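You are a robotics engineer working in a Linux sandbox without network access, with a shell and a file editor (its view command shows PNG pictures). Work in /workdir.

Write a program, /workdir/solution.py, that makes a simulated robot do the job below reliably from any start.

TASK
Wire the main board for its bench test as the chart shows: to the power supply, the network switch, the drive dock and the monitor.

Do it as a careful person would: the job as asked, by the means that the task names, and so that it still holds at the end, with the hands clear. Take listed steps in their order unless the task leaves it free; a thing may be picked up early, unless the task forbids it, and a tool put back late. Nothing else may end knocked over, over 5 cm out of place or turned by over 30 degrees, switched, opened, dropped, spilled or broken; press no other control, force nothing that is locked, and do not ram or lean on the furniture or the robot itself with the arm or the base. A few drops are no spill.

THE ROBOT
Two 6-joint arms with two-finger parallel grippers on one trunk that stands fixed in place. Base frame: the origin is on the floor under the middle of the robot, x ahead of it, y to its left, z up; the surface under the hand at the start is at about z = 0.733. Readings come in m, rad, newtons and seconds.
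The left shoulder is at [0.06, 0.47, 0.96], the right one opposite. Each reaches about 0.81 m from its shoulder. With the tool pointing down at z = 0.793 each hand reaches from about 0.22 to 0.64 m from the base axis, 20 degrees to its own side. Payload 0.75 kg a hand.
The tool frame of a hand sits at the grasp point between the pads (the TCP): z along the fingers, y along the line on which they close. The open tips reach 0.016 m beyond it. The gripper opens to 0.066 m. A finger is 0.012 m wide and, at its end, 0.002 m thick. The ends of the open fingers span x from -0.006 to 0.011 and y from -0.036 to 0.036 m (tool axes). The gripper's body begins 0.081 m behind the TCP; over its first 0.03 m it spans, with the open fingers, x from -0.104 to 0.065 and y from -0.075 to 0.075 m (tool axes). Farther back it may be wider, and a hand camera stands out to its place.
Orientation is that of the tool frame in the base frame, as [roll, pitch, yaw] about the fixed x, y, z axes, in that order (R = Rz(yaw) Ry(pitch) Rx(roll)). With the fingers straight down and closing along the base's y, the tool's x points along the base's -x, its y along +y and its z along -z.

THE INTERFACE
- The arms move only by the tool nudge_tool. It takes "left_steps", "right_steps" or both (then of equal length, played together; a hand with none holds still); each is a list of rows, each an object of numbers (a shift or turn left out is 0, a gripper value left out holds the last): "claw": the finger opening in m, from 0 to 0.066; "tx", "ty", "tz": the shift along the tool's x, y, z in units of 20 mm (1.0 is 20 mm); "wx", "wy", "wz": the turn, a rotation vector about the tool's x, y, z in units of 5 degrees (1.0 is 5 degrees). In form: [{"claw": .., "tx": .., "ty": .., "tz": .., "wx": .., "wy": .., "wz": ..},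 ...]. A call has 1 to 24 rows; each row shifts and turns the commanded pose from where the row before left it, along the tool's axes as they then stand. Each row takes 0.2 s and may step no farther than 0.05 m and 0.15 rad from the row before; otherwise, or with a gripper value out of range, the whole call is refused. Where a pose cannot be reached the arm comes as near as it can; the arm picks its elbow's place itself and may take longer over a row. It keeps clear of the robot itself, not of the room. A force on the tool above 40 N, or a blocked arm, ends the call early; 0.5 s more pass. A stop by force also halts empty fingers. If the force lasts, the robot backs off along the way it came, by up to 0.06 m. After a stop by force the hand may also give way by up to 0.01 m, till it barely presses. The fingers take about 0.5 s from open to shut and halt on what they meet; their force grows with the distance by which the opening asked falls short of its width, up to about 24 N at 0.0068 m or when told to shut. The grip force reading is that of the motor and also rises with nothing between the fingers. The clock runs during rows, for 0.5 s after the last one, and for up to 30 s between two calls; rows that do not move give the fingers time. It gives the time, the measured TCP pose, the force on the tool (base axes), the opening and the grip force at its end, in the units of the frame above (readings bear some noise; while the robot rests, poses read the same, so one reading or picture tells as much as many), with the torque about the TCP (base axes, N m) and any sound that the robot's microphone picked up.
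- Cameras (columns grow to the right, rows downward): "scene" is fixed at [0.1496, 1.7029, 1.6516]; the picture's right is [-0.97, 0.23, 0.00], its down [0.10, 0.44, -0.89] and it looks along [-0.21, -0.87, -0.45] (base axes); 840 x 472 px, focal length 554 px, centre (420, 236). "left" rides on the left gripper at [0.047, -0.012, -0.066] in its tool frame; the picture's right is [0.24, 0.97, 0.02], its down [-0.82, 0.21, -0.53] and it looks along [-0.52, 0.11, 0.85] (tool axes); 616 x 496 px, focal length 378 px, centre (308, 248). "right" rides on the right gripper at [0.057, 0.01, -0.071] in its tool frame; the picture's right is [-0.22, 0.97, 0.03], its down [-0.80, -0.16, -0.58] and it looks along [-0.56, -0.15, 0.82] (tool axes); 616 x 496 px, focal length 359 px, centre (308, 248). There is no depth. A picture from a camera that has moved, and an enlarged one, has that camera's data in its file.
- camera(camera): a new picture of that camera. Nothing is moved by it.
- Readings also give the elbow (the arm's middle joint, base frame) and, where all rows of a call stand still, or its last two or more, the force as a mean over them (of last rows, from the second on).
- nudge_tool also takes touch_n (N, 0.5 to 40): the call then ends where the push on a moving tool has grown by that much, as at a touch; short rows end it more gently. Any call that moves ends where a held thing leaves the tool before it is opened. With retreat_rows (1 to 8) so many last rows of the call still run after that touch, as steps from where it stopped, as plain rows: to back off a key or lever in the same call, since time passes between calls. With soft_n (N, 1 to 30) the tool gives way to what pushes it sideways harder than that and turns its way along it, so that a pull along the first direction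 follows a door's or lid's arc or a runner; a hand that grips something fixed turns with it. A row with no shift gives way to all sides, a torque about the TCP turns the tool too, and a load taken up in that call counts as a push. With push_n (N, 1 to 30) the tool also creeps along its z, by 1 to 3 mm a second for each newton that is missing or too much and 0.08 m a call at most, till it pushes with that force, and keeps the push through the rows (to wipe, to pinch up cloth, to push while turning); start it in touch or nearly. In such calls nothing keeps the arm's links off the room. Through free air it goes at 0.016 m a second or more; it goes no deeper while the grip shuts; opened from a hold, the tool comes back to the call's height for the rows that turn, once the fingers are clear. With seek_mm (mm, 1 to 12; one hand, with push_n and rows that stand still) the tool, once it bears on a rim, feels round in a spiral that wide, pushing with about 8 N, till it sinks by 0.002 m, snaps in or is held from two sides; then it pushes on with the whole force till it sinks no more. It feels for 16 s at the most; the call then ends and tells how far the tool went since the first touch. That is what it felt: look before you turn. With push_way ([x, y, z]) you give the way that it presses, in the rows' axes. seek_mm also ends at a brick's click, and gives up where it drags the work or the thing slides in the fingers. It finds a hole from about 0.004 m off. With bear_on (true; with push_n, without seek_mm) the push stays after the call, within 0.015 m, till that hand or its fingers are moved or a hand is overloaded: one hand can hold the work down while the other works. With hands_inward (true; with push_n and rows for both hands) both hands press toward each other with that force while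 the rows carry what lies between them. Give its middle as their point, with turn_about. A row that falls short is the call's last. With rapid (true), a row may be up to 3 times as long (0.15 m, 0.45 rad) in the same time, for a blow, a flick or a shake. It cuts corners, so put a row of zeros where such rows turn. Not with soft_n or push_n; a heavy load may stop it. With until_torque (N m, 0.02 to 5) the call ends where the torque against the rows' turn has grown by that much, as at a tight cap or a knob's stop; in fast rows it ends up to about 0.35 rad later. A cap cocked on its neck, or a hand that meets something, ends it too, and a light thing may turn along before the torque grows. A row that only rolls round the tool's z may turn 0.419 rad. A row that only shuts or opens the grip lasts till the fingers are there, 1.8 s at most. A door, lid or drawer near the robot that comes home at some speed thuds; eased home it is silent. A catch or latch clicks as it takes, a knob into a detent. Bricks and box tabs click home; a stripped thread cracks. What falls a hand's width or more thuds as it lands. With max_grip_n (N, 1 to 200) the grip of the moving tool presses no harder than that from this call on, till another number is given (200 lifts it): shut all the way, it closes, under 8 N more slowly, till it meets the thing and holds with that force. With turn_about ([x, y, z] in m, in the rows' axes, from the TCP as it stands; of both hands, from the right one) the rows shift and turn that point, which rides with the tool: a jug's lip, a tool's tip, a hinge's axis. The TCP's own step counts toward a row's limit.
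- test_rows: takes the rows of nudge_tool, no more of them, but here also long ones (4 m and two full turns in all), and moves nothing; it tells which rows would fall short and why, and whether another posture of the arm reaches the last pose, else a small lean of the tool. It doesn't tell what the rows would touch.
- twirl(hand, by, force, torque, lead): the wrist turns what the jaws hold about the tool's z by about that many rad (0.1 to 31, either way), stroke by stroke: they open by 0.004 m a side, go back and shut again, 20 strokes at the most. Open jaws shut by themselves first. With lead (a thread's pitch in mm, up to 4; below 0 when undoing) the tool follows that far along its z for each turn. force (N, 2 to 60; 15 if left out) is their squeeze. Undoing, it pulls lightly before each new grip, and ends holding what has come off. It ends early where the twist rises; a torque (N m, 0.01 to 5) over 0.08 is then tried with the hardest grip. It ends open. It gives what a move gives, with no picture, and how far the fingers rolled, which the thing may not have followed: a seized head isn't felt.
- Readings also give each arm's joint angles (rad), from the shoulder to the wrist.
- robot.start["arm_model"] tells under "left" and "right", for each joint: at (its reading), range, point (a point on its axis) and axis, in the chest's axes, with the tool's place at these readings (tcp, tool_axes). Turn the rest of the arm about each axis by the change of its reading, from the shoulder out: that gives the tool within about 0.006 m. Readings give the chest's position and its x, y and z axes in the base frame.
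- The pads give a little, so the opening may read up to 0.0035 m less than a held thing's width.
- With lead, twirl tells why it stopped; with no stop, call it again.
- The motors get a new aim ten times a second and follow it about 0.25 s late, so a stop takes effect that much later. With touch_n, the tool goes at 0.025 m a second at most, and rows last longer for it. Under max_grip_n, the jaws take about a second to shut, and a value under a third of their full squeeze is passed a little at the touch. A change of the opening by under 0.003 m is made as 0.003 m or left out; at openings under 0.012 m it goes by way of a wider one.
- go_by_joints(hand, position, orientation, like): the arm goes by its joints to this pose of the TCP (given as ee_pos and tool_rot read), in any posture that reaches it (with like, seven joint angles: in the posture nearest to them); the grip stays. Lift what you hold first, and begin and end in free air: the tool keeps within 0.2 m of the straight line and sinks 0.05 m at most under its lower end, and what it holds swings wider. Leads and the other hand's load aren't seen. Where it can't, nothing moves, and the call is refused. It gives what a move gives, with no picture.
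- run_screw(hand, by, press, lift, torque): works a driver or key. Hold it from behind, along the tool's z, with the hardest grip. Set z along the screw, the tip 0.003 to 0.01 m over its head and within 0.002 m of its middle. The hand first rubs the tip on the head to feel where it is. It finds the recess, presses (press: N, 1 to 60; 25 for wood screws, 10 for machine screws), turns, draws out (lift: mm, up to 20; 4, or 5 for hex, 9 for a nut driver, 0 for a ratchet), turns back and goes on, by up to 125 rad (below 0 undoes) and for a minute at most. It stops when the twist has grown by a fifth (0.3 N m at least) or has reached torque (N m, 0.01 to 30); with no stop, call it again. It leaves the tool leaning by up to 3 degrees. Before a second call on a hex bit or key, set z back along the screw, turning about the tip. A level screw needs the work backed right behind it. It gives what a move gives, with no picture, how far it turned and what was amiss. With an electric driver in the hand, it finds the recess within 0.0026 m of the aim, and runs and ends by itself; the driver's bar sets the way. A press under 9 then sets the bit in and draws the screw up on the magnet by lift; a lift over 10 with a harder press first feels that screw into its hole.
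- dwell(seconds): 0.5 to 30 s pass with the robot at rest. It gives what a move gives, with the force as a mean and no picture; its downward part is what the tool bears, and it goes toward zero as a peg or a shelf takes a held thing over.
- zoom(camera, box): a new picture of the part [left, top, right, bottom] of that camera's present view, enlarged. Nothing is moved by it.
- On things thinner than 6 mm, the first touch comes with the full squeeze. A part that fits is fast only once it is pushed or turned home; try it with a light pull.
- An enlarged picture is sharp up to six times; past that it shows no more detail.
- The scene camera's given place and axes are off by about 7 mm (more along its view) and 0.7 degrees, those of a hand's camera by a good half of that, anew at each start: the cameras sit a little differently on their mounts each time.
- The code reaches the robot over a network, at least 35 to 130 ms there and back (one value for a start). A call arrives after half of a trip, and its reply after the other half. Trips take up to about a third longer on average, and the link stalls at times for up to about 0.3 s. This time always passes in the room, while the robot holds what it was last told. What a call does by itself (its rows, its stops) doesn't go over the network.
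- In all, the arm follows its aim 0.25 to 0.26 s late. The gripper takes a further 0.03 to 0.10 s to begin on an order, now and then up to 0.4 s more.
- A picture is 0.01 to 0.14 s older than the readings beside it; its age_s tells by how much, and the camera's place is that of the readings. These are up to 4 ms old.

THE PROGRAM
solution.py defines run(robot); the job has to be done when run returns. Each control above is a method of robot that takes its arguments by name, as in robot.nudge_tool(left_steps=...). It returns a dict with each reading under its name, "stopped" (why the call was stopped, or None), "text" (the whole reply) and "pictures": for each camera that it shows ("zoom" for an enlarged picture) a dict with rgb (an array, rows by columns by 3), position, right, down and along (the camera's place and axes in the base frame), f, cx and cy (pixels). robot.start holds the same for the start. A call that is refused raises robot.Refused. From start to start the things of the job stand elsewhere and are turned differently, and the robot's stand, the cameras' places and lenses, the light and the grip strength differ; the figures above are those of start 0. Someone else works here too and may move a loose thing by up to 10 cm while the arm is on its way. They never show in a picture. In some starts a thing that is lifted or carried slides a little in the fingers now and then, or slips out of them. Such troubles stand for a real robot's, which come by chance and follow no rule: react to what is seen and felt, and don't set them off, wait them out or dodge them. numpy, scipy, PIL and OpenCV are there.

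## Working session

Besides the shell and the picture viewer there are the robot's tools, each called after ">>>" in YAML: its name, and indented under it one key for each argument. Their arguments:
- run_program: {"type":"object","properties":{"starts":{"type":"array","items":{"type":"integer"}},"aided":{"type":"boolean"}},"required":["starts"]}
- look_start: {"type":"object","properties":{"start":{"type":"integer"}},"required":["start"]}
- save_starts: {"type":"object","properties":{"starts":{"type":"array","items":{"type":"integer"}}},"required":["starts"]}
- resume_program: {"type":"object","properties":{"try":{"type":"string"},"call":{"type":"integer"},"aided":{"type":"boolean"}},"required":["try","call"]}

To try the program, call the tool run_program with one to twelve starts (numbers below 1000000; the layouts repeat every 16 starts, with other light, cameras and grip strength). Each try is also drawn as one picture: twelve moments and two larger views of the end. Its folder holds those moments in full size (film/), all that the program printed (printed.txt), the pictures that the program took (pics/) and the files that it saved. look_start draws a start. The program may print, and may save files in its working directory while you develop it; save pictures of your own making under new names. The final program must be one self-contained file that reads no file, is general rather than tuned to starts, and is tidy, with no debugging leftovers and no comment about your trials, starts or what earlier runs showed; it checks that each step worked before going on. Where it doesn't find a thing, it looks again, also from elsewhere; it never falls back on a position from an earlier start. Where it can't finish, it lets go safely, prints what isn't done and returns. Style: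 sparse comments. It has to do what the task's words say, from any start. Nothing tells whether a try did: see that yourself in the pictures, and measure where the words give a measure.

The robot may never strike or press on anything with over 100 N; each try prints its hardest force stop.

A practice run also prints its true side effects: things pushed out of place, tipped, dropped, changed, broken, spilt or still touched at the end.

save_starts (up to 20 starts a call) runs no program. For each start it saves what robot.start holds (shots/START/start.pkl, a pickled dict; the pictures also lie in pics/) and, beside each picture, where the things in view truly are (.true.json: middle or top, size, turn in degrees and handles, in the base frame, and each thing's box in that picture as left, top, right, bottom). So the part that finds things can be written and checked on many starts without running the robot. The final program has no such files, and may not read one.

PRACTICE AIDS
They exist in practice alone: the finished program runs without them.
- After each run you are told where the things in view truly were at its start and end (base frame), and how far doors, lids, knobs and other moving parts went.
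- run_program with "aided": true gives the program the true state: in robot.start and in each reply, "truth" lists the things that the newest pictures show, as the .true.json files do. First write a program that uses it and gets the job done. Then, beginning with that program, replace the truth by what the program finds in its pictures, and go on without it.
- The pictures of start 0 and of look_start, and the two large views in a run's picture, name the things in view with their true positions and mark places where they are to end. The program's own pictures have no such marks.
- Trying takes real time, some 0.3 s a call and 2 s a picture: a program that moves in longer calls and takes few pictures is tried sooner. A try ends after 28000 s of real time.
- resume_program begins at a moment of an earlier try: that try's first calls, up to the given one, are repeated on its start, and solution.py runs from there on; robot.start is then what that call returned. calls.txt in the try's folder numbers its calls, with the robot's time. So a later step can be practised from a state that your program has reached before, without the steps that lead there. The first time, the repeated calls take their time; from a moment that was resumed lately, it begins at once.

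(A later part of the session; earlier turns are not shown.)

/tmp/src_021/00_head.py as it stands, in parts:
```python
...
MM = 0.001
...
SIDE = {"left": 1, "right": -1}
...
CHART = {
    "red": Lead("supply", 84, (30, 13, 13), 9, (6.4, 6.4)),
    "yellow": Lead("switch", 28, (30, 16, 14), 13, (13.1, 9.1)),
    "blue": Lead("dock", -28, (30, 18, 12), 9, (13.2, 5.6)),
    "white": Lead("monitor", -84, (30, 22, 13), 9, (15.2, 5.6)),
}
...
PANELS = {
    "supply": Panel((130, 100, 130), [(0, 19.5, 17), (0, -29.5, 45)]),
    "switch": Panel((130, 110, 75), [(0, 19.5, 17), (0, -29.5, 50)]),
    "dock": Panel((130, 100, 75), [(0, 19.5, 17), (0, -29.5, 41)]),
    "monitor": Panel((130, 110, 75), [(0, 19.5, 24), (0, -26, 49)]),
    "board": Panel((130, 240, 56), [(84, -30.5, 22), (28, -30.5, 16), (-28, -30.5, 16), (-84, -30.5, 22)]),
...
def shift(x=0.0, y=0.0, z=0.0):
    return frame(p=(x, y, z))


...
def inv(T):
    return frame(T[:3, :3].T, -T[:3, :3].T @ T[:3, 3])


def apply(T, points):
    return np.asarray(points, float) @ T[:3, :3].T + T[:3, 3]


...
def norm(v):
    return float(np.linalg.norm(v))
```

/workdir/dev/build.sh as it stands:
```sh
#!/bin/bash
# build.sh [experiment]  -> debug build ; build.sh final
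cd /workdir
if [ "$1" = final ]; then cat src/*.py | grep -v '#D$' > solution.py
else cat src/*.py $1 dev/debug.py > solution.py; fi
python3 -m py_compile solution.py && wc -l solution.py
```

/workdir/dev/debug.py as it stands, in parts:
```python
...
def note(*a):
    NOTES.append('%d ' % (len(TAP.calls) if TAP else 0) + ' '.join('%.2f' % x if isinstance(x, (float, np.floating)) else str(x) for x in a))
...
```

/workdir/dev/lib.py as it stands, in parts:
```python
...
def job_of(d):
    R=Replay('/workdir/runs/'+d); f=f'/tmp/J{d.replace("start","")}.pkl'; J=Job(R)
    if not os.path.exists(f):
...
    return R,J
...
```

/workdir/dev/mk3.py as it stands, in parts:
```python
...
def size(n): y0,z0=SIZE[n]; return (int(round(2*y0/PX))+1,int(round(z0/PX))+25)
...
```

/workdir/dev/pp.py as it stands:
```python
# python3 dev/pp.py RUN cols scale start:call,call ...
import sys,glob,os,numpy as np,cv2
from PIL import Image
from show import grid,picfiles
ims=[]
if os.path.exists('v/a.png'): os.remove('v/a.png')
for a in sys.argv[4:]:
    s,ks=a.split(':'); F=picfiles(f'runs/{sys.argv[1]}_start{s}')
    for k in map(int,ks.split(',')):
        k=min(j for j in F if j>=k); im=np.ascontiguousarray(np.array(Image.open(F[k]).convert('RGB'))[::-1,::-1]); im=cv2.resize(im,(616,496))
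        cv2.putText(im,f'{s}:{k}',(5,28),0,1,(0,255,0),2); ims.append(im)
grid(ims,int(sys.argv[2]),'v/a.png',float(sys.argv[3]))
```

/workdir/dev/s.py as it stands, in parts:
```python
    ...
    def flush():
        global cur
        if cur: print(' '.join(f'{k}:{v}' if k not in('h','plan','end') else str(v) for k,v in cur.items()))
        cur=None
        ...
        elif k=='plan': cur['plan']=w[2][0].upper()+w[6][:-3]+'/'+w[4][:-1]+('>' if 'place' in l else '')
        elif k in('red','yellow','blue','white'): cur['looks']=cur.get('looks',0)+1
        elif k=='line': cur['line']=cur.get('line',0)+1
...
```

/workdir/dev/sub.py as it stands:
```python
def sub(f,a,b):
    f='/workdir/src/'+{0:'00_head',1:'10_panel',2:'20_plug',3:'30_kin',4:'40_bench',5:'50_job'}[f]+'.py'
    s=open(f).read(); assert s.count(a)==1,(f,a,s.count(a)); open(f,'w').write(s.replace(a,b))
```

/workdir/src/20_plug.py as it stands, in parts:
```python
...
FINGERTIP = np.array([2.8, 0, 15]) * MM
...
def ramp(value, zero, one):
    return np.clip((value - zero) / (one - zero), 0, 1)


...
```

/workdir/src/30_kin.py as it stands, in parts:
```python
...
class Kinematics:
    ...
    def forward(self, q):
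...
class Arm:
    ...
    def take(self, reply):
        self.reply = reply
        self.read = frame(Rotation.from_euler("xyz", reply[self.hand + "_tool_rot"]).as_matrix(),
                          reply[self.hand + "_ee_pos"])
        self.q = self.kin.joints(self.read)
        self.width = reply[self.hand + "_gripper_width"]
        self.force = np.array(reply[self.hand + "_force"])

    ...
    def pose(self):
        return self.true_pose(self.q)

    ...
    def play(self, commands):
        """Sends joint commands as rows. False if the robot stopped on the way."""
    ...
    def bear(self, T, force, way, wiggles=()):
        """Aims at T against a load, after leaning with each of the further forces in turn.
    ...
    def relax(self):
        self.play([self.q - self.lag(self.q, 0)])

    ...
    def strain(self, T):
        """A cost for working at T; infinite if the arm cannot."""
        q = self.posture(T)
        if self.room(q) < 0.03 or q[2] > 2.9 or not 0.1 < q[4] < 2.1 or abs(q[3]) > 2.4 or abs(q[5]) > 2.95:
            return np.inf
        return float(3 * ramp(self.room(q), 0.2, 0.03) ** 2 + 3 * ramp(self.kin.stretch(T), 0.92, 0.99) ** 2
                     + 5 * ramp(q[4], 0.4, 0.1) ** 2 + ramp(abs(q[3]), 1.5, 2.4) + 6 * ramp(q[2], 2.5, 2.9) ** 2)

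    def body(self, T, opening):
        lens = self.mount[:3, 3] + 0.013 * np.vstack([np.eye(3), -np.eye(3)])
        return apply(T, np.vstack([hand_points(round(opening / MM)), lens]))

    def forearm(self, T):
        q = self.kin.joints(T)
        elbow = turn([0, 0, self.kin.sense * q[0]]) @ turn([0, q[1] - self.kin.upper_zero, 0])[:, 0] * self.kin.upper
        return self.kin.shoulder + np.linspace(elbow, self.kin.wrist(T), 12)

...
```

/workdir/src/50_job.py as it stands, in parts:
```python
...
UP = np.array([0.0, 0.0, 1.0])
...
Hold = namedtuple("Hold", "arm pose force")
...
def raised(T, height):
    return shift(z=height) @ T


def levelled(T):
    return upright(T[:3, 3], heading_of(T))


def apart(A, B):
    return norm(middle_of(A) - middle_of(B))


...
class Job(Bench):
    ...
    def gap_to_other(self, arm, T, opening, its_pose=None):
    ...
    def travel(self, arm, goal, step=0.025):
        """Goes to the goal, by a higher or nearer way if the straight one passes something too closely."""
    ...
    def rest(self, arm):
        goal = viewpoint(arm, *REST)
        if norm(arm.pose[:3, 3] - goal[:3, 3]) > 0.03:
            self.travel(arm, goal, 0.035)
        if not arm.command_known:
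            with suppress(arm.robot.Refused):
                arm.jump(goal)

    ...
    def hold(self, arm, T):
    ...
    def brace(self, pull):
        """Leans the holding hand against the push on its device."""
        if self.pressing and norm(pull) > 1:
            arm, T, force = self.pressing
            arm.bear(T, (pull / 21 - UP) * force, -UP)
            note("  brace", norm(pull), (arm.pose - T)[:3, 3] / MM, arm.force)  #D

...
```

```bash
cd /workdir && cat dev/plan.py; sed -n 60,100p dev/lib.py; cat dev/sub.py
```

```text
exec(open('lib.py').read())
os.chdir('/workdir')
R=Replay('runs/013_start0')
for k in eval(sys.argv[1]):
    P,plugs=LAY[k][:2]
    if len(P)<5: continue
    J=Job(R); J.panels=dict(P); J.table=min(p['foot_top_z'][0] for p in plugs); J.scale=(P['board'][2,3]-J.table)/.044
    for c in CHART:
        J.allot(c,[J.lying(c,p['centre'],(p['yaw']+90)*DEG)@shift(.022) for p in plugs if p['name'].startswith(c)])
    out=[]
    while end:=J.next_end(5):
        bl=[o for o,T in J.loose.items() if o!=end and J.shifted[o]<3 and J.in_the_way(end,T)>.4]
        e=bl[0] if bl else end
        (J.shifted if bl else J.tries)[e]+=1
        plans=(J.plans_to_clear if bl else J.plans_to_plug)(e,J.loose[e])
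        c,g,place=min(plans,key=lambda p:p[0],default=(np.inf,None,None))
        if c==np.inf: out.append(f'{e.colour[0]}{e.name[:2]}:FAIL'); J.tries[e]+=2; continue
        out.append(f"{'clr-' if bl else ''}{e.colour[0]}{e.name[:2]}:{g.arm.hand[0].upper()}{np.arccos(-g.grip[2,2])/DEG:.0f}/{c:.0f}"+('' if place is None else '>(%.0f,%.0f)'%tuple((place-J.loose[e])[:2,3]/MM)))
        if place is None: J.plugged.add(e); J.loose.pop(e)
        else: J.loose[e]=place; J.shifted[e]+=not bl
    print(k,' '.join(out))
def joint_log(R,hand):
    """call number, commanded q, actual q, force, number of rows"""
    arm=Arm(R,hand); cmd=None; out=[]
    for k,(n,kw,r) in enumerate(R.calls):
        if 'refused' in r: continue
        if n=='go_by_joints' and kw['hand']==hand: cmd=frame(Rotation.from_euler('xyz',kw['orientation']).as_matrix(),kw['position'])
        elif n=='nudge_tool' and hand+'_steps' in kw and cmd is not None:
            for row in kw[hand+'_steps']: cmd=moved(cmd,np.array([row.get(a,0) for a in('tx','ty','tz','wx','wy','wz')])*np.repeat([.02,5*DEG],3))
        else: continue
        if r.get('stopped'): cmd=None; continue
        arm.take(r); out.append((k+1,arm.kin.joints(cmd),arm.q,arm.force,len(kw.get(hand+'_steps',[])),np.array(r[hand+'_wrist_torque'])))
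    return arm,out
def job_of(d):
    R=Replay('/workdir/runs/'+d); f=f'/tmp/J{d.replace("start","")}.pkl'; J=Job(R)
    if not os.path.exists(f):
        J.survey(); J.find_mat(); pickle.dump(([a.errors for a in J.arms],J.table,J.scale,J.panels,J.mat,J.mat_half),open(f,'wb'))
    (J.arms[0].errors,J.arms[1].errors),J.table,J.scale,J.panels,J.mat,J.mat_half=pickle.load(open(f,'rb'))
    return R,J
def width_at(R,a,k): return [c[2][a.hand+'_gripper_width'] for c in R.calls[:k] if a.hand+'_gripper_width' in c[2]][-1]
def sub(f,a,b):
    f='/workdir/src/'+{0:'00_head',1:'10_panel',2:'20_plug',3:'30_kin',4:'40_bench',5:'50_job'}[f]+'.py'
    s=open(f).read(); assert s.count(a)==1,(f,a,s.count(a)); open(f,'w').write(s.replace(a,b))
```

```bash
cd /workdir/dev && cat > t.py <<'E'
exec(open('lib.py').read())
R,J=job_of('022_start8')
L,Rr=J.arms
for k in (1640,1665,1673,1675,1677,1679,1682,1685,1730,1732,1736,1740):
    r=R.calls[k-1][2]
    if 'left_force' not in r: r=R.calls[k-2][2]
    L.take(r); Rr.take(r)
    print(k,'gap %.0f'%(J.gap_to_other(L,L.pose,L.width)/MM),L.q.round(2),L.force,np.array(r['left_wrist_torque']),'|',Rr.force,(Rr.read[:3,3]/MM).round(0),(L.read[:3,3]/MM).round(0))
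print(L.kin.upper,L.kin.fore,L.kin.hand)
E
python3 t.py; cd ..; ls runs/022_start8/film; grep -n "^168[0-9]\|^173[0-5]" runs/022_start8/calls.txt | cut -c1-60 | head -3; rm -f v/a.png; python3 dev/pp.py 022 3 0.6 8:1674,1683,1737
```

```text
1640 gap 111 [ 0.39  0.62  1.88  1.54  0.57 -0.7 ] [-7.   3.7  3. ] [ 0.12 -0.05  0.19] | [ 3.5  5.1 19.6] [548.  34. 808.] [482. 184. 790.]
1665 gap 117 [ 0.33  0.7   1.71  1.29  0.67 -0.57] [-13.6   2.5   2. ] [ 0.05 -0.03  0.17] | [ 0.2  0.  21.3] [548.  34. 808.] [512. 191. 787.]
1673 gap 128 [ 0.29  0.78  1.53  1.11  0.81 -0.46] [-17.1   4.2   3.4] [ 0.36 -0.09  0.51] | [ 0.7 -0.6 21.9] [548.  34. 808.] [534. 196. 786.]
1675 gap 130 [ 0.28  0.8   1.49  1.08  0.83 -0.45] [-17.    3.8   2.2] [ 0.17 -0.09  0.51] | [-0.7  0.6 20.1] [548.  34. 808.] [539. 197. 786.]
1677 gap 133 [ 0.27  0.82  1.46  1.06  0.87 -0.41] [-24.5   5.9   6.8] [ 0.86 -0.38  1.29] | [-0.1  1.  19.1] [548.  34. 808.] [542. 197. 786.]
1679 gap 134 [ 0.27  0.83  1.43  1.03  0.89 -0.35] [-35.4   8.7  10.8] [ 1.07 -0.75  2.38] | [ 0.2  0.8 19.8] [548.  34. 808.] [543. 197. 787.]
1682 gap 133 [ 0.27  0.83  1.43  1.03  0.89 -0.34] [-28.4   6.2   9.6] [ 0.89 -0.41  1.95] | [-5.5 -5.8 28.1] [546.  35. 808.] [544. 197. 786.]
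1685 gap 144 [ 0.27  0.83  1.43  1.04  0.88 -0.33] [-33.9   6.8   8.9] [ 2.18 -0.77  2.87] | [-0.6  2.3  8.1] [528.  27. 755.] [546. 197. 787.]
1730 gap 107 [ 0.53  0.92  0.99 -0.07  1.21  0.47] [-15.    8.2   5.1] [-0.1  -0.19 -0.02] | [ 0.5 -0.3 20.6] [560.  29. 806.] [552. 199. 795.]
1732 gap 106 [ 0.53  0.94  0.96 -0.07  1.23  0.49] [-21.2  10.8   6.4] [ 0.03 -0.14  0.04] | [ 0.7 -0.3 21.3] [560.  29. 805.] [554. 199. 794.]
1736 gap 104 [ 0.52  0.95  0.95 -0.06  1.23  0.48] [-26.8  12.6   5. ] [ 0.05 -0.09  0.12] | [ 1.   0.6 22.1] [560.  29. 805.] [556. 198. 791.]
1740 gap 104 [ 0.52  0.96  0.92 -0.07  1.24  0.47] [-23.4  10.8   1.3] [0.05 0.08 0.05] | [-0.4  0.1 24.6] [560.  29. 805.] [560. 198. 791.]
0.3058875283498822 0.2999630810616533 0.1997181514034215
00_0s.png
01_70s.png
02_148s.png
03_231s.png
04_355s.png
05_542s.png
06_826s.png
07_1018s.png
08_1258s.png
09_1547s.png
10_2120s.png
11_2394s.png
1680:1680 2051.2 s zoom
1681:1681 2052.0 s nudge_tool
1682:1682 2052.8 s nudge_tool
```

View /workdir/v/a.png

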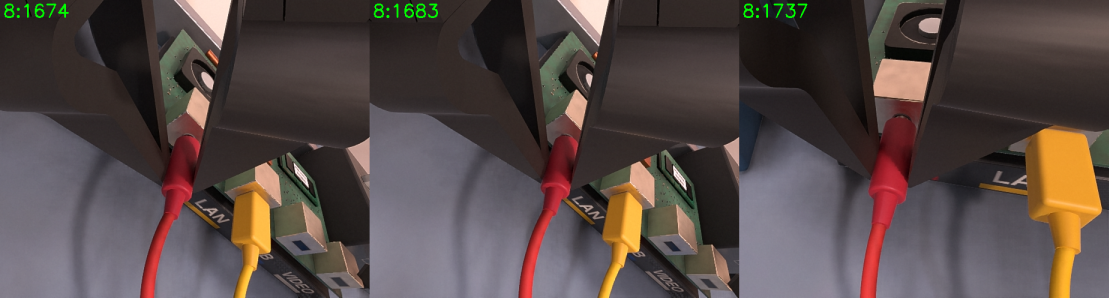

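```bash
cd /workdir && cp -r src /tmp/src_022 && cd dev && cat > t.py <<'E'
from sub import sub
# command cap
sub(3,'''COMPLIANCE = 1 / np.array([190.0, 250, 290, 105, 115, 40])  # rad per N m
''','''COMPLIANCE = 1 / np.array([190.0, 250, 290, 105, 115, 40])  # rad per N m
LEASH = 0.037  # a command left farther than this from the tool is not kept
''')
sub(3,'''        if min(map(self.room, commands)) < 0 or not self.play(commands):
            return None
''','''        ahead = norm((self.kin.forward(commands[-1]) - self.read)[:3, 3])
        if ahead > LEASH:
            commands += [commands[-1], self.q + (commands[-1] - self.q) * LEASH / ahead]
        if min(map(self.room, commands)) < 0 or abs(q[5]) > 3.08 or not self.play(commands):
            return None
''')
sub(5,'''        if norm(arm.pose[:3, 3] - goal[:3, 3]) > 0.03:
            self.travel(arm, goal, 0.035)
        if not arm.command_known:
''','''        if norm(arm.pose[:3, 3] - goal[:3, 3]) > 0.04:
            self.travel(arm, goal, 0.035)
            arm.command_known = False
        if not arm.command_known:
''')
sub(5,'''            for arm in self.arms:
                if not arm.command_known:
                    self.rest(arm)
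''','''            for arm in self.arms:
                self.rest(arm)
''')
# hold follows
sub(5,'''Hold = namedtuple("Hold", "arm pose force")''','''Hold = namedtuple("Hold", "arm pose panel force")''')
sub(5,'''    def hold(self, arm, T):''','''    def hold(self, arm, name, T):''')
sub(5,'''        self.pressing = Hold(arm, T, 0.0)''','''        self.pressing = Hold(arm, T, levelled(self.panels[name]), 0.0)''')
sub(5,'''        self.pressing = Hold(arm, raised(T, height), force)''','''        self.pressing = self.pressing._replace(pose=raised(T, height), force=force)''')
sub(5,'''    def brace(self, pull):
        """Leans the holding hand against the push on its device."""
        if self.pressing and norm(pull) > 1:
            arm, T, force = self.pressing
            arm.bear(T, (pull / 21 - UP) * force, -UP)
            note("  brace", norm(pull), (arm.pose - T)[:3, 3] / MM, arm.force)  #D

    def end_hold(self):
        if self.pressing:
            (arm, T, _), self.pressing = self.pressing, None
''','''    def brace(self, name, pull):
        """Keeps the holding hand on its spot, leaning against the push. False if it cannot stay there."""
        arm, T, before, force = self.pressing
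        panel, tip = levelled(self.panels[name]), apply(T, FINGERTIP)
        drift = (apply(panel @ inv(before), tip) - tip)[:2]
        if norm(drift) > 0.002 or norm(pull) > 1:
            T = shift(*drift) @ T
            self.pressing = Hold(arm, T, panel, force)
            if arm.bear(T, (pull / 21 - UP) * force, -UP) is None:
                return False
            note("  brace", norm(pull), (arm.pose - T)[:3, 3] / MM, arm.force)  #D
        return norm((arm.pose - T)[:2, 3]) < 0.01

    def end_hold(self):
        if self.pressing:
            (arm, T, *_), self.pressing = self.pressing, None
''')
sub(5,'''            self.brace(-np.clip(force - 12, 0, 11) * socket[:3, 0])
''','')
sub(5,'''        for _ in range(150):
            socket, start =''','''        for _ in range(170):
            if self.pressing and not self.brace(end.name, -np.clip(force - 12, 0, 7) * first[:3, 0]):
                note("  ! hold lost")  #D
                arm.relax()
                self.end_hold()
                force = 6.0
            socket, start =''')
sub(5,'''spots = [(15, y, 54.5)''','''spots = [(17, y, 54.5)''')
sub(5,'''            self.hold(arm.other, hold)''','''            self.hold(arm.other, end.name, hold)''')
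# rail pose
sub(4,'''    def clearance(self, points):
        """Distance of each point from the nearest device or plugged-in plug; below 0 inside it."""
        gaps = []
        for name, panel in self.panels.items():
            x, y, z = np.moveaxis(apply(inv(panel), points) / (MM * self.scale), -1, 0)
''','''    def at_rail(self, name):
        """About where a device comes to stand if it is pushed back against the rail."""
        backs = {other: apply(inv(self.mat) @ T, np.outer((1, -1), (0, 0.5, 0)) * size + (size[0], 0, 0))
                 for other, T in self.panels.items() for size in [np.array(PANELS[other].size) * MM * self.scale]}
        rail = max(corners[:, 0].max() for corners in backs.values()) + 0.008
        return self.mat @ shift(rail - 130 * MM * self.scale, backs[name][:, 1].mean(), self.panels[name][2, 3])

    def clearance(self, points, without=None):
        """Distance of each point from the nearest device or plugged-in plug; below 0 inside it."""
        gaps = []
        for name in set(self.panels) - {without}:
            x, y, z = np.moveaxis(apply(inv(self.panels[name]), points) / (MM * self.scale), -1, 0)
''')
sub(5,'''    def gap(self, arm, T, opening):''','''    def gap(self, arm, T, opening, without=None):''')
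sub(5,'''        return min(self.clearance(body).min(), self.clearance(arm.forearm(T)).min() - 0.035)''',
'''        return min(self.clearance(body, without).min(), self.clearance(arm.forearm(T), without).min() - 0.035)''')
sub(5,'''        socket = self.socket(*end)
        gap = self.gap(arm, socket @ grip, CHART[end.colour].body[1] * MM + 0.006)
        cost = arm.strain(socket @ shift(0.008) @ grip) + 0.5 * arm.strain(socket @ shift(-0.045) @ grip)
        if end.name != "board":
            cost += min(arm.strain(socket @ shift(0.07) @ grip), 8) / 2
        return cost + 3 * ramp(gap, 0.008, 0) if gap > 0.001 else np.inf
''','''        socket, opening = self.socket(*end), CHART[end.colour].body[1] * MM + 0.006
        cost = arm.strain(socket @ shift(0.008) @ grip) + 0.5 * arm.strain(socket @ shift(-0.045) @ grip)
        if cost == np.inf or (gap := self.gap(arm, socket @ grip, opening)) < 0.001:
            return np.inf
        last = self.at_rail(end.name) @ inv(self.panels[end.name]) @ socket @ grip
        if_it_slides = min(arm.strain(last), 8) + 8 * ramp(self.gap(arm, last, opening, end.name), 0.008, 0)
        held_down = end.name == "board" and SIDE[arm.hand] * CHART[end.colour].board_y > -50
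        return cost + 3 * ramp(gap, 0.008, 0) + if_it_slides * (0.2 if held_down else 0.8)
''')
sub(5,'''            if more is None or force + more > 38:
                break
''','''            if more is None or force + more > 38 or self.gap(arm, arm.pose, arm.width, end.name) < -0.004:
                break
''')
# draw back: go on while it moves
sub(5,'''        name, trail, force = end.name, self.trails[end.name], 0.0''','''        name, trail, force, stuck = end.name, self.trails[end.name], 0.0, 0''')
sub(5,'''            if more is None or force + more > 15:
                break
            force = max(0, force + 0.8 * more)
''','''            stuck += force == 15 and apart(panel @ to_socket, self.socket(*end)) < 0.7 * MM
            if more is None or stuck > 2:
                break
            force = np.clip(force + 0.8 * more, 0, 15)
''')
E
python3 t.py && python3 - <<'E'
import pickle
L=pickle.load(open('/workdir/dev/lay.pkl','rb'))
print({k:(len(v),len(v[0])) for k,v in L.items()})
E
```

```text
{0: (3, 5), 1: (3, 5), 2: (3, 5), 3: (3, 5), 4: (3, 5), 5: (3, 5), 6: (3, 5), 7: (3, 5), 8: (3, 5), 9: (3, 5), 10: (3, 5), 11: (3, 5), 12: (3, 4), 13: (3, 4), 14: (3, 4), 15: (3, 3)}
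```

```bash
cd /workdir/dev && sed -i 's/^    for c in CHART:$/    J.mat=upright((0,0,0),np.median([heading_of(T) for n,T in P.items() if n!="supply"])); t0=time.time()\n    for c in CHART:/; s/print(k,. ..join(out))/print(k,"%.0fs"%(time.time()-t0)," ".join(out))/' plan.py && python3 plan.py 'range(12)'
```

```text
0 2s rsu:L20/1 wmo:R20/1 ysw:L20/0 clr-bdo:R20/3>(0,-24) bbo:R20/0 ybo:R40/6 rbo:L25/2 clr-wbo:R15/3>(-25,-48) bdo:R20/0 wbo:R15/0
1 2s ybo:R40/3 bbo:R20/0 rsu:L30/0 wmo:R20/2 ysw:L20/0 rbo:L30/1 clr-wbo:R20/2>(-25,-24) bdo:R20/0 wbo:R20/0
2 2s ybo:L25/0 ysw:L20/0 bbo:R30/3 bdo:R20/0 rbo:L20/0 rsu:L25/1 wbo:R10/2 wmo:R20/2
3 2s ybo:L20/0 ysw:L20/0 bbo:R30/1 wmo:R20/0 rbo:L20/0 rsu:L10/2 clr-wbo:R35/11>(0,-84) bdo:R20/0 wbo:R20/3
4 2s ysw:L20/0 bbo:R20/0 ybo:R25/0 rbo:L30/2 rsu:L25/1 wmo:R20/1 clr-wbo:R15/5>(-25,-12) bdo:R20/0 wbo:R15/0
5 2s ybo:L20/0 ysw:L20/0 rbo:L10/1 rsu:L15/3 wmo:R20/0 bbo:R20/1 bdo:R20/0 wbo:R20/0
6 2s ysw:L20/0 bbo:R20/0 ybo:L30/1 rbo:L15/1 rsu:L15/2 wmo:R20/2 clr-wbo:R10/5>(0,-72) bdo:R20/0 wbo:R10/0
7 2s bbo:R40/4 bdo:R20/0 rsu:L15/2 ysw:L20/0 wbo:R25/0 wmo:R20/2 ybo:L25/1 rbo:L20/0
8 2s ybo:L20/0 bbo:L30/0 bdo:R35/2 rsu:L15/3 wbo:R20/10>(5,94) wbo:L40/8 wmo:R20/0 ysw:L20/0 rbo:L10/0
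9 2s bdo:R20/0 bbo:L20/0 ybo:L20/0 rsu:L10/9 wbo:R30/1 wmo:R20/1 clr-rbo:L15/7>(0,-24) ysw:L15/0 rbo:L15/0
10 2s ybo:R35/2 bbo:R20/0 rsu:L15/2 wmo:R20/2 ysw:L20/0 rbo:L20/2 clr-wbo:R15/3>(0,-48) bdo:R20/0 wbo:R15/0
11 2s ybo:L20/0 bbo:L30/2 bdo:R20/0 rsu:L35/8 wbo:R30/1 wmo:R20/2 clr-rbo:L5/4>(0,36) ysw:L15/0 rbo:L5/1
```

```bash
cd /workdir && dev/build.sh
```

```text
1923 solution.py
```

>>> run_program:
  starts: [32,33,34,35,37,38,39,40]
  aided: true

```text
start 32: the program ran to its end; ended at 1590 s after 1482 calls; force stops 0; side effects: none; picture: runs/024_start32/film.png
truly, at the start (base frame, m): red lead middle [0.308, 0.162, 0.735]; red plug middle [0.397, 0.229, 0.74], turned -92.0 degrees; red plug middle [0.442, 0.159, 0.74], turned -63.0 degrees; yellow lead middle [0.392, 0.048, 0.737]; yellow plug middle [0.519, 0.085, 0.74], turned -100.0 degrees; yellow plug middle [0.496, 0.054, 0.74], turned -83.0 degrees; blue lead middle [0.301, -0.038, 0.737]; blue plug middle [0.414, -0.027, 0.74], turned -118.0 degrees; blue plug middle [0.407, -0.128, 0.739], turned -117.0 degrees; white lead middle [0.362, -0.32, 0.736]; white plug middle [0.494, -0.302, 0.74], turned -92.0 degrees; white plug middle [0.457, -0.39, 0.74], turned -108.0 degrees; drive dock middle [0.594, -0.279, 0.794], turned -87.0 degrees; test monitor middle [0.59, -0.427, 0.833], turned -95.0 degrees; main board test rig middle [0.588, -0.082, 0.76], turned -90.0 degrees; network switch middle [0.626, 0.112, 0.77], turned -92.0 degrees
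truly, at the end (base frame, m): red lead middle [0.453, 0.128, 0.773]; red plug middle [0.528, 0.291, 0.776], turned -92.0 degrees; red plug middle [0.549, -0.001, 0.777], turned -103.0 degrees; yellow lead middle [0.427, 0.059, 0.747]; yellow plug middle [0.562, 0.109, 0.776], turned -91.0 degrees; yellow plug middle [0.525, 0.049, 0.74], turned -80.0 degrees; blue lead middle [0.412, -0.182, 0.753]; blue plug middle [0.52, -0.106, 0.777], turned -103.0 degrees; blue plug middle [0.528, -0.267, 0.777], turned -96.0 degrees; white lead middle [0.41, -0.282, 0.754]; white plug middle [0.505, -0.159, 0.777], turned -102.0 degrees; white plug middle [0.514, -0.419, 0.777], turned -95.0 degrees; test monitor middle [0.592, -0.427, 0.833], turned -95.0 degrees; wireless card middle [0.569, 0.494, 0.746], turned -95.0 degrees; bench power supply middle [0.602, 0.288, 0.796], turned -92.0 degrees; green memory card middle [0.577, 0.574, 0.746], turned -95.0 degrees
Not done: the yellow lead is not plugged into the board.

start 33: the program ran to its end; ended at 1271 s after 1530 calls; force stops 0; side effects: none; picture: runs/024_start33/film.png
truly, at the start (base frame, m): red lead middle [0.274, 0.239, 0.735]; red plug middle [0.382, 0.298, 0.741], turned -80.0 degrees; red plug middle [0.399, 0.21, 0.741], turned -86.0 degrees; yellow lead middle [0.334, 0.068, 0.739]; yellow plug middle [0.479, 0.12, 0.741], turned -80.0 degrees; yellow plug middle [0.42, 0.012, 0.741], turned -84.0 degrees; blue lead middle [0.282, -0.053, 0.737]; blue plug middle [0.382, -0.047, 0.74], turned -119.0 degrees; blue plug middle [0.402, -0.116, 0.74], turned -91.0 degrees; white lead middle [0.325, -0.256, 0.737]; white plug middle [0.455, -0.277, 0.741], turned -122.0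 degrees; white plug middle [0.397, -0.351, 0.741], turned -102.0 degrees; drive dock middle [0.585, -0.263, 0.793], turned -96.0 degrees; test monitor middle [0.557, -0.396, 0.831], turned -97.0 degrees; network switch middle [0.608, 0.134, 0.77], turned -107.0 degrees; main board test rig middle [0.582, -0.062, 0.761], turned -100.0 degrees
truly, at the end (base frame, m): red lead middle [0.456, 0.184, 0.756]; red plug middle [0.568, 0.314, 0.777], turned -123.0 degrees; red plug middle [0.506, 0.026, 0.777], turned -88.0 degrees; yellow lead middle [0.422, 0.065, 0.754]; yellow plug middle [0.557, 0.131, 0.777], turned -94.0 degrees; yellow plug middle [0.513, -0.026, 0.777], turned -86.0 degrees; blue lead middle [0.404, -0.162, 0.754]; blue plug middle [0.518, -0.08, 0.776], turned -81.0 degrees; blue plug middle [0.515, -0.252, 0.777], turned -96.0 degrees; white lead middle [0.409, -0.253, 0.756]; white plug middle [0.524, -0.131, 0.776], turned -84.0 degrees; white plug middle [0.5, -0.389, 0.777], turned -96.0 degrees; test monitor middle [0.575, -0.398, 0.831], turned -96.0 degrees; wireless card middle [0.566, 0.524, 0.748], turned -96.0 degrees; drive dock middle [0.59, -0.26, 0.793], turned -96.0 degrees; green memory card middle [0.575, 0.603, 0.747], turned -96.0 degrees

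start 34: the program ran to its end; ended at 1597 s after 1495 calls; force stops 2, the hardest at 40 N; side effects: none; picture: runs/024_start34/film.png
truly, at the start (base frame, m): red lead middle [0.303, 0.309, 0.739]; red plug middle [0.389, 0.409, 0.743], turned -54.0 degrees; red plug middle [0.428, 0.318, 0.743], turned -69.0 degrees; yellow lead middle [0.346, 0.169, 0.739]; yellow plug middle [0.477, 0.196, 0.743], turned -78.0 degrees; yellow plug middle [0.45, 0.13, 0.743], turned -86.0 degrees; blue lead middle [0.354, -0.089, 0.739]; blue plug middle [0.447, -0.084, 0.742], turned -144.0 degrees; blue plug middle [0.465, -0.193, 0.742], turned -119.0 degrees; white lead middle [0.266, -0.355, 0.738]; white plug middle [0.334, -0.239, 0.743], turned -51.0 degrees; white plug middle [0.381, -0.326, 0.743], turned -39.0 degrees; network switch middle [0.57, 0.248, 0.773], turned -89.0 degrees; bench power supply middle [0.525, 0.41, 0.8], turned -126.0 degrees; drive dock middle [0.602, -0.176, 0.798], turned -87.0 degrees; main board test rig middle [0.586, 0.019, 0.764], turned -90.0 degrees
truly, at the end (base frame, m): red lead middle [0.344, 0.358, 0.747]; red plug middle [0.477, 0.427, 0.78], turned -116.0 degrees; red plug middle [0.404, 0.197, 0.745], turned -140.0 degrees; yellow lead middle [0.382, 0.132, 0.755]; blue lead middle [0.386, -0.139, 0.756]; blue plug middle [0.47, -0.045, 0.779], turned -84.0 degrees; blue plug middle [0.525, -0.18, 0.78], turned -87.0 degrees; white lead middle [0.378, -0.266, 0.75]; white plug middle [0.428, -0.127, 0.744], turned -47.0 degrees; white plug middle [0.531, -0.313, 0.78], turned -88.0 degrees; bench power supply middle [0.546, 0.393, 0.8], turned -117.0 degrees; wireless card middle [0.462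, 0.599, 0.749], turned -87.0 degrees; test monitor middle [0.61, -0.31, 0.837], turned -88.0 degrees; clock coin cell middle [0.527, 0.607, 0.749], turned -87.0 degrees; green memory card middle [0.459, 0.679, 0.749], turned -87.0 degrees; network switch middle [0.585, 0.24, 0.773], turned -88.0 degrees
Not checked: the yellow plug at the board, because the board was not found.
Not checked: the yellow plug at the board, because the board was not found.
Not checked: the yellow plug at the board, because the board was not found.
Not done: the blue lead is not plugged into the board.
Not done: the red lead is not plugged into the board.
Not done: the white lead is not plugged into the board.

start 35: the program ran to its end; ended at 1239 s after 1317 calls; force stops 0; side effects: none; picture: runs/024_start35/film.png
truly, at the start (base frame, m): red lead middle [0.316, 0.214, 0.745]; red plug middle [0.352, 0.298, 0.748], turned -55.0 degrees; red plug middle [0.419, 0.307, 0.748], turned -46.0 degrees; yellow lead middle [0.293, 0.061, 0.745]; yellow plug middle [0.406, 0.116, 0.749], turned -85.0 degrees; yellow plug middle [0.418, 0.006, 0.749], turned -96.0 degrees; blue lead middle [0.319, -0.148, 0.746]; blue plug middle [0.406, -0.09, 0.748], turned -77.0 degrees; blue plug middle [0.439, -0.127, 0.75], turned -88.0 degrees; white lead middle [0.346, -0.119, 0.746]; white plug middle [0.478, -0.125, 0.748], turned -144.0 degrees; white plug middle [0.409, -0.236, 0.748], turned -115.0 degrees; network switch middle [0.554, 0.242, 0.778], turned -86.0 degrees; bench power supply middle [0.474, 0.412, 0.804], turned -91.0 degrees; drive dock middle [0.559, -0.153, 0.801], turned -87.0 degrees; main board test rig middle [0.555, 0.038, 0.769], turned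 -81.0 degrees
truly, at the end (base frame, m): red lead middle [0.377, 0.249, 0.769]; red plug middle [0.428, 0.414, 0.785], turned -102.0 degrees; red plug middle [0.495, 0.106, 0.784], turned -99.0 degrees; yellow lead middle [0.377, 0.145, 0.762]; yellow plug middle [0.491, 0.232, 0.785], turned -85.0 degrees; yellow plug middle [0.491, 0.053, 0.785], turned -98.0 degrees; blue lead middle [0.401, -0.104, 0.764]; blue plug middle [0.484, -0.002, 0.784], turned -92.0 degrees; blue plug middle [0.518, -0.153, 0.785], turned -89.0 degrees; white lead middle [0.42, -0.205, 0.76]; white plug middle [0.532, -0.31, 0.785], turned -86.0 degrees; bench power supply middle [0.5, 0.409, 0.804], turned -95.0 degrees; wireless card middle [0.426, 0.606, 0.755], turned -85.0 degrees; clock coin cell middle [0.491, 0.616, 0.755], turned -85.0 degrees; green memory card middle [0.428, 0.676, 0.754], turned -76.0 degrees; test monitor middle [0.608, -0.304, 0.839], turned -85.0 degrees
Not done: the white lead is not plugged into the board.

start 37: the program ran to its end; ended at 1107 s after 1137 calls; force stops 0; side effects: none; picture: runs/024_start37/film.png
truly, at the start (base frame, m): red lead middle [0.259, 0.346, 0.739]; red plug middle [0.394, 0.38, 0.742], turned -87.0 degrees; red plug middle [0.357, 0.302, 0.742], turned -92.0 degrees; yellow lead middle [0.301, 0.212, 0.739]; yellow plug middle [0.383, 0.142, 0.743], turned -169.0 degrees; yellow plug middle [0.369, 0.11, 0.743], turned -123.0 degrees; blue lead middle [0.301, -0.183, 0.741]; blue plug middle [0.357, -0.127, 0.742], turned -45.0 degrees; blue plug middle [0.439, -0.125, 0.742], turned -48.0 degrees; white lead middle [0.261, -0.248, 0.739]; white plug middle [0.376, -0.28, 0.742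], turned -120.0 degrees; white plug middle [0.351, -0.333, 0.742], turned -119.0 degrees; drive dock middle [0.57, -0.173, 0.798], turned -84.0 degrees; network switch middle [0.554, 0.232, 0.773], turned -87.0 degrees; main board test rig middle [0.545, 0.024, 0.764], turned -81.0 degrees; bench power supply middle [0.531, 0.365, 0.801], turned -77.0 degrees
truly, at the end (base frame, m): red lead middle [0.368, 0.211, 0.759]; red plug middle [0.465, 0.36, 0.781], turned -79.0 degrees; yellow lead middle [0.364, 0.12, 0.757]; yellow plug middle [0.477, 0.228, 0.781], turned -87.0 degrees; blue lead middle [0.379, -0.086, 0.756]; blue plug middle [0.481, -0.028, 0.78], turned -78.0 degrees; blue plug middle [0.497, -0.175, 0.78], turned -87.0 degrees; white lead middle [0.391, -0.21, 0.756]; white plug middle [0.489, -0.081, 0.78], turned -83.0 degrees; white plug middle [0.505, -0.321, 0.781], turned -87.0 degrees; bench power supply middle [0.54, 0.372, 0.801], turned -82.0 degrees; wireless card middle [0.43, 0.591, 0.749], turned -87.0 degrees; clock coin cell middle [0.495, 0.6, 0.749], turned -87.0 degrees; test monitor middle [0.585, -0.317, 0.838], turned -87.0 degrees; green memory card middle [0.426, 0.671, 0.748], turned -87.0 degrees; network switch middle [0.556, 0.232, 0.773], turned -87.0 degrees

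start 38: the program ran to its end; ended at 919 s after 1080 calls; force stops 0; side effects: none; picture: runs/024_start38/film.png
truly, at the start (base frame, m): red lead middle [0.265, 0.288, 0.748]; red plug middle [0.399, 0.24, 0.753], turned -123.0 degrees; red plug middle [0.316, 0.194, 0.753], turned -118.0 degrees; yellow lead middle [0.312, 0.081, 0.75]; yellow plug middle [0.426, 0.139, 0.753], turned -83.0 degrees; yellow plug middle [0.436, 0.05, 0.753], turned -85.0 degrees; blue lead middle [0.254, -0.017, 0.75]; blue plug middle [0.372, 0.004, 0.753], turned -108.0 degrees; blue plug middle [0.365, -0.081, 0.752], turned -100.0 degrees; white lead middle [0.262, -0.273, 0.749]; white plug middle [0.353, -0.182, 0.753], turned -60.0 degrees; white plug middle [0.385, -0.27, 0.753], turned -75.0 degrees; drive dock middle [0.532, -0.233, 0.807], turned -99.0 degrees; test monitor middle [0.535, -0.379, 0.847], turned -96.0 degrees; main board test rig middle [0.556, -0.042, 0.774], turned -102.0 degrees; network switch middle [0.571, 0.162, 0.783], turned -99.0 degrees
truly, at the end (base frame, m): red lead middle [0.432, 0.22, 0.77]; red plug middle [0.521, 0.373, 0.79], turned -116.0 degrees; red plug middle [0.496, 0.05, 0.79], turned -97.0 degrees; yellow lead middle [0.397, 0.062, 0.769]; yellow plug middle [0.518, 0.163, 0.79], turned -96.0 degrees; yellow plug middle [0.493, -0.006, 0.79], turned -91.0 degrees; blue lead middle [0.374, -0.111, 0.766]; blue plug middle [0.488, -0.059, 0.79], turned -98.0 degrees; blue plug middle [0.474, -0.223, 0.79], turned -99.0 degrees; white lead middle [0.37, -0.236, 0.767]; white plug middle [0.485, -0.114, 0.791], turned -95.0 degrees; white plug middle [0.459, -0.371, 0.79], turned -97.0 degrees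; test monitor middle [0.537, -0.379, 0.847], turned -96.0 degrees; wireless card middle [0.527, 0.542, 0.759], turned -96.0 degrees; bench power supply middle [0.59, 0.343, 0.81], turned -114.0 degrees; drive dock middle [0.552, -0.233, 0.807], turned -97.0 degrees
Not checked: the white plug at the board, because the board was not found.

start 39: the program ran to its end; ended at 1092 s after 1225 calls; force stops 1, the hardest at 40 N; side effects: none; picture: runs/024_start39/film.png
truly, at the start (base frame, m): red lead middle [0.268, 0.197, 0.729]; red plug middle [0.391, 0.221, 0.734], turned -100.0 degrees; red plug middle [0.376, 0.133, 0.734], turned -99.0 degrees; yellow lead middle [0.381, 0.261, 0.731]; yellow plug middle [0.484, 0.197, 0.734], turned -158.0 degrees; yellow plug middle [0.435, 0.158, 0.734], turned -153.0 degrees; blue lead middle [0.303, -0.092, 0.73]; blue plug middle [0.414, -0.122, 0.733], turned -125.0 degrees; blue plug middle [0.378, -0.203, 0.733], turned -131.0 degrees; white lead middle [0.356, -0.294, 0.73]; white plug middle [0.493, -0.299, 0.734], turned -117.0 degrees; white plug middle [0.439, -0.358, 0.734], turned -94.0 degrees; drive dock middle [0.556, -0.17, 0.786], turned -93.0 degrees; main board test rig middle [0.601, 0.009, 0.754], turned -95.0 degrees; test monitor middle [0.601, -0.335, 0.824], turned -92.0 degrees; network switch middle [0.593, 0.225, 0.763], turned -82.0 degrees
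truly, at the end (base frame, m): red lead middle [0.432, 0.236, 0.748]; red plug middle [0.538, 0.381, 0.769], turned -79.0 degrees; red plug middle [0.521, 0.098, 0.77], turned -91.0 degrees; yellow lead middle [0.421, 0.146, 0.747]; yellow plug middle [0.549, 0.236, 0.77], turned -91.0 degrees; yellow plug middle [0.519, 0.047, 0.77], turned -95.0 degrees; blue lead middle [0.4, -0.091, 0.746]; blue plug middle [0.515, -0.007, 0.77], turned -90.0 degrees; white lead middle [0.423, -0.198, 0.752]; white plug middle [0.531, -0.333, 0.77], turned -92.0 degrees; wireless card middle [0.522, 0.583, 0.741], turned -92.0 degrees; bench power supply middle [0.608, 0.395, 0.789], turned -79.0 degrees; test monitor middle [0.606, -0.335, 0.824], turned -92.0 degrees; green memory card middle [0.525, 0.663, 0.74], turned -92.0 degrees; drive dock middle [0.583, -0.18, 0.786], turned -90.0 degrees; network switch middle [0.623, 0.234, 0.763], turned -92.0 degrees

start 40: the program ran to its end; ended at 997 s after 1205 calls; force stops 0; side effects: none; picture: runs/024_start40/film.png
truly, at the start (base frame, m): red lead middle [0.303, 0.374, 0.74]; red plug middle [0.422, 0.441, 0.744], turned -73.0 degrees; red plug middle [0.413, 0.324, 0.744], turned -103.0 degrees; yellow lead middle [0.375, 0.204, 0.74]; yellow plug middle [0.47, 0.283, 0.744], turned -65.0 degrees; yellow plug middle [0.508, 0.177, 0.744], turned -88.0 degrees; blue lead middle [0.363, 0.028, 0.74]; blue plug middle [0.507, -0.003, 0.743], turned -128.0 degrees; blue plug middle [0.422, -0.052, 0.743], turned -103.0 degrees; white lead middle [0.422, -0.245, 0.74]; white plug middle [0.421, -0.101, 0.744], turned -26.0 degrees; white plug middle [0.537, -0.185, 0.744], turned -26.0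 degrees; network switch middle [0.58, 0.325, 0.773], turned -74.0 degrees; bench power supply middle [0.539, 0.507, 0.799], turned -81.0 degrees; drive dock middle [0.663, -0.056, 0.797], turned -85.0 degrees; main board test rig middle [0.608, 0.129, 0.764], turned -79.0 degrees
truly, at the end (base frame, m): red lead middle [0.422, 0.346, 0.758]; red plug middle [0.492, 0.52, 0.78], turned -88.0 degrees; red plug middle [0.504, 0.191, 0.78], turned -77.0 degrees; yellow lead middle [0.422, 0.221, 0.757]; yellow plug middle [0.545, 0.319, 0.78], turned -77.0 degrees; yellow plug middle [0.521, 0.14, 0.78], turned -75.0 degrees; blue lead middle [0.454, -0.023, 0.757]; blue plug middle [0.536, 0.088, 0.78], turned -72.0 degrees; blue plug middle [0.589, -0.065, 0.78], turned -85.0 degrees; white lead middle [0.476, -0.11, 0.759]; white plug middle [0.551, 0.036, 0.78], turned -69.0 degrees; white plug middle [0.605, -0.214, 0.78], turned -85.0 degrees; bench power supply middle [0.563, 0.521, 0.799], turned -90.0 degrees; network switch middle [0.618, 0.333, 0.773], turned -79.0 degrees; wireless card middle [0.475, 0.689, 0.75], turned -84.0 degrees; clock coin cell middle [0.539, 0.701, 0.75], turned -84.0 degrees
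```

```bash
cd /workdir && sed -i "s/elif k in('red','yellow','blue','white'): cur\['looks'\]=cur.get('looks',0)+1/elif k in('red','yellow','blue','white'): cur['lk']=cur.get('lk',0)+1/; s/if cur: print(' '.join(f'{k}:{v}' if k not in('h','plan','end') else str(v) for k,v in cur.items()))/if cur: print(' '.join(f'{k}:{v}' if k not in('h','plan','end') else str(v) for k,v in cur.items() if (k,v) not in (('lk',1),('line',3),('line',4),('!',' snap')) and not (k=='i' and float(v.split('\/')[0])<.3)).replace('SETBACK ',''))/" dev/s.py && python3 dev/s.py 024_start3{2,3,4,5}
```

```text
## 024_start32
36 supply-red L25/0.7 f:13x8N d0.5 dev[10 2 0]
121 monitor-white R20/0.0 f:13x18N d0.3 dev[4 1 -0]
188 switch-yellow L20/0.0 f:17x17N d-0.7 dev[14 -6 -1]
258 clear-dock-blue R20/3.1>
285 board-blue R20/0.1 hold:21 line:7 f:35x20N d0.1 dev[18 2 6] pull:17x15N d-0.1 dev[-22 -2 -1]
463 board-yellow @468 the plug lies where it cannot be taken
468 board-yellow @478 the plug lies where it cannot be taken
478 board-yellow @487 the plug lies where it cannot be taken
487 board-yellow @496 the plug lies where it cannot be taken
496 board-yellow @505 the plug lies where it cannot be taken
505 clear-board-yellow @509 the plug lies where it cannot be taken
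509 clear-board-yellow @513 the plug lies where it cannot be taken
513 clear-board-yellow @517 the plug lies where it cannot be taken
517 board-red L30/2.0 @578 a lead is caught
587 board-red L30/1.9 @644 a lead is caught
654 board-red L30/2.0 @711 a lead is caught !: left hand out of reach, approached as far as left hand out of reach, approached as far as left hand out of reach, approached as far as
721 clear-board-white R15/2.8>
749 dock-blue R20/0.0 f:12x14N d0.3 dev[16 16 -9]
820 board-white R15/0.1 hold:19 f:20x10N d-0.3 dev[2 1 8] pull:13x10N d-1.4 dev[-21 0 -0]
957 board-red L45/3.1 @981 the plug is not seen in the fingers
987 board-red L45/3.1 @1013 the plug is not seen in the fingers
1042 clear-board-red R25/7.0>
1072 board-yellow @1082 the plug lies where it cannot be taken
1082 board-yellow @1091 the plug lies where it cannot be taken
1091 board-red L30/2.0 @1153 a lead is caught
1163 board-red L0/10.5 hold:20 f:32x20N d0.7 dev[9 2 -11] @1314 the plug did not go home
1347 board-yellow R45/7.9 @1362 the plug is no longer where it was seen
1363 board-yellow R45/7.4 @1384 the plug is no longer where it was seen
1385 board-red i:0.98/-5.5 L25/2.9 hold:21 f:13x17N d0.9 dev[18 -1 -15]
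1482 PLUGGED 7 dict_values([1, 1, 1, 1, 9, 8, 1, 1])
ysw 1.00 -1.2 | rsu 1.00 0.2 | wmo 0.97 0.2 | bdo 0.88 -0. | wbo 0.97 -1. | bbo 0.77 -0.4 | rbo 0.97 -0.6 | ysw 1.00 -1.2 | rsu 1.00 -0.2
## 024_start33
36 board-yellow R35/2.5 f:23x14N d-5.8 dev[14 7 -4] @112 the plug did not go home
115 board-yellow i:0.99/-5. L45/4.8 hold:20 f:15x13N d-4.1 dev[30 -12 4] !: hold lost @185 the plug did not go home
188 board-yellow i:0.99/-3.6 R40/2.2 f:21x39N d-1.2 dev[30 -11 4] pull:32x16N d-1.6 dev[-19 -2 5]
313 switch-yellow L20/0.0 f:16x16N d0.3 dev[30 -20 11]
389 board-blue R20/0.1 hold:21 line:15 f:55x9N d-7.7 dev[-18 -1 5] @581 the plug met the rim of its socket
591 board-blue R20/0.1 hold:21 line:5 f:41x21N d-0.1 dev[11 4 14] pull:14x9N d-0.3 dev[-27 1 5]
776 board-red L30/0.8 hold:20 f:20x17N d1.2 dev[-24 2 4]
906 supply-red L30/0.4 f:78x28N d7.1 dev[77 -65 36] pull:19x10N d6.6 dev[29 -13 9]
1171 monitor-white R20/2.0 f:15x14N d0.3 dev[18 1 0]
1245 clear-board-white R15/2.4>
1272 dock-blue R20/0.0 f:19x20N d0.5 dev[6 4 0]
1352 board-white R20/0.0 hold:21 f:34x24N d0.5 dev[8 1 16]
1530 PLUGGED 8 dict_values([3, 1, 2, 1, 1, 1, 1, 1])
wmo 0.95 0.2 | bdo 0.93 0.3 | wbo 1.00 -0.4 | bbo 0.80 -0.6 | ybo 0.99 -1.5 | rbo 0.97 -0.2 | ysw 1.00 0.1 | rsu 1.00 -0.
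## 024_start34
36 board-yellow L25/0.2 hold:20 line:8 f:21x9N d0.1 dev[5 -2 -0] !: snap hold lost pull:17x17N d-0.3 dev[-19 4 2]
187 switch-yellow L20/0.0 f:19x23N d0.1 dev[16 -5 2]
266 board-blue R30/1.5 hold:21 line:7 f:74x29N d-1.1 dev[9 16 2] !: hold lost stopped in row 3 (right hand): the force on  stopped in row 4 (right hand): the force on  @494 the plug did not go home
502 board-blue @516 the board was not found
516 board-blue @528 the board was not found
528 dock-blue R20/0.0 line:6 f:22x25N d0.3 dev[3 -0 0]
620 board-red L20/0.0 @673 the board is no longer where it was
680 board-red @693 the board was not found
693 board-red @705 the board was not found
705 supply-red lk:4 L25/0.7 f:87x22N d4.6 dev[93 -60 39] pull:19x9N d4.3 dev[26 -11 10]
994 monitor-white R25/1.5 f:14x16N d0.1 dev[3 1 -0]
1080 board-blue @1093 the board was not found
1093 board-blue @1105 the board was not found
1105 board-red @1117 the board was not found
1117 board-red @1129 the board was not found
1129 clear-board-blue lk:2 R15/1.8> @1140 the plug is no longer where it was seen
1141 clear-board-blue lk:2 R30/1.7> @1152 the plug is no longer where it was seen
1153 clear-board-blue lk:2 R15/1.9> @1164 the plug is no longer where it was seen
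1165 board-white R25/0.7 @1222 the board is no longer where it was
1228 board-white @1241 the board was not found
1241 board-white @1253 the board was not found
1253 board-white @1265 the board was not found
1265 board-white @1277 the board was not found
1301 board-blue @1313 the board was not found
1313 board-red @1325 the board was not found
1325 board-blue @1337 the board was not found
1337 board-red @1349 the board was not found
1349 board-white @1361 the board was not found
1361 board-white @1373 the board was not found
1397 board-blue @1409 the board was not found
1409 board-blue @1421 the board was not found
1421 board-red @1433 the board was not found
1433 board-red @1445 the board was not found
1445 board-white @1457 the board was not found
1457 board-white @1469 the board was not found
1495 PLUGGED 5 dict_values([1, 1, 9, 1, 9, 1, 1, 9])
rsu 0.98 -1.9 | wmo 0.96 0.2 | bdo 1.00 0.3 | ysw 1.00 0.1 | rsu 1.00 -1.8 | wmo 0.93 0.2 | bdo 1.00 0.4 | ysw 0.99 0.1 | rsu 1.00 -1.9
## 024_start35
70 board-yellow L20/0.0 hold:20 f:20x16N d0.2 dev[21 -2 -6] pull:21x15N d-0.3 dev[-24 1 0]
209 switch-yellow L20/0.0 f:16x24N d-0.6 dev[11 -5 1]
281 board-blue R30/0.8 hold:21 f:47x36N d2.5 dev[29 24 -5] !: hold lost snap pull:18x10N d2.1 dev[-22 -2 -4]
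473 monitor-white lk:2 R20/0.8 f:19x13N d0.1 dev[23 7 -4]
567 board-red L20/0.0 hold:21 f:28x20N d4.8 dev[9 -4 -15]
722 supply-red L10/2.3 f:16x2N d-4.4 dev[35 3 1] @825 the supply is out of sight
828 supply-red @836 the plug lies where it cannot be taken
836 supply-red lk:2 L35/14.0 @849 the plug is no longer where it was seen
850 supply-red L40/15.9 @862 the plug is no longer where it was seen
862 supply-red L45/20.3 @874 the plug is no longer where it was seen
875 clear-board-white R25/4.7>
907 dock-blue R20/0.0 f:23x24N d0.8 dev[36 3 -1]
988 board-white @993 the plug lies where it cannot be taken
993 board-white @1000 the plug lies where it cannot be taken
1000 board-white @1007 the plug lies where it cannot be taken
1007 board-white @1014 the plug lies where it cannot be taken
1014 board-white @1021 the plug lies where it cannot be taken
1042 supply-red lk:3 @1053 the plug lies where it cannot be taken
1053 board-white @1060 the plug lies where it cannot be taken
1060 supply-red @1067 the plug lies where it cannot be taken
1067 board-white @1074 the plug lies where it cannot be taken
1094 supply-red L30/6.3 line:6 f:30x29N d6.3 dev[76 -22 6] pull:16x3N d6. dev[26 2 -3]
1277 board-white @1284 the plug lies where it cannot be taken
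1284 board-white @1291 the plug lies where it cannot be taken
1317 PLUGGED 7 dict_values([1, 1, 1, 1, 1, 8, 1, 9])
rbo 1.00 0. | ysw 1.00 0. | wmo 0.99 0.3 | bdo 0.84 -0.2 | bbo 0.86 -0.9 | ybo 0.97 -0.9 | rbo 1.00 -0.1 | ysw 1.00 0.2 | rsu 1.00 0.4
```

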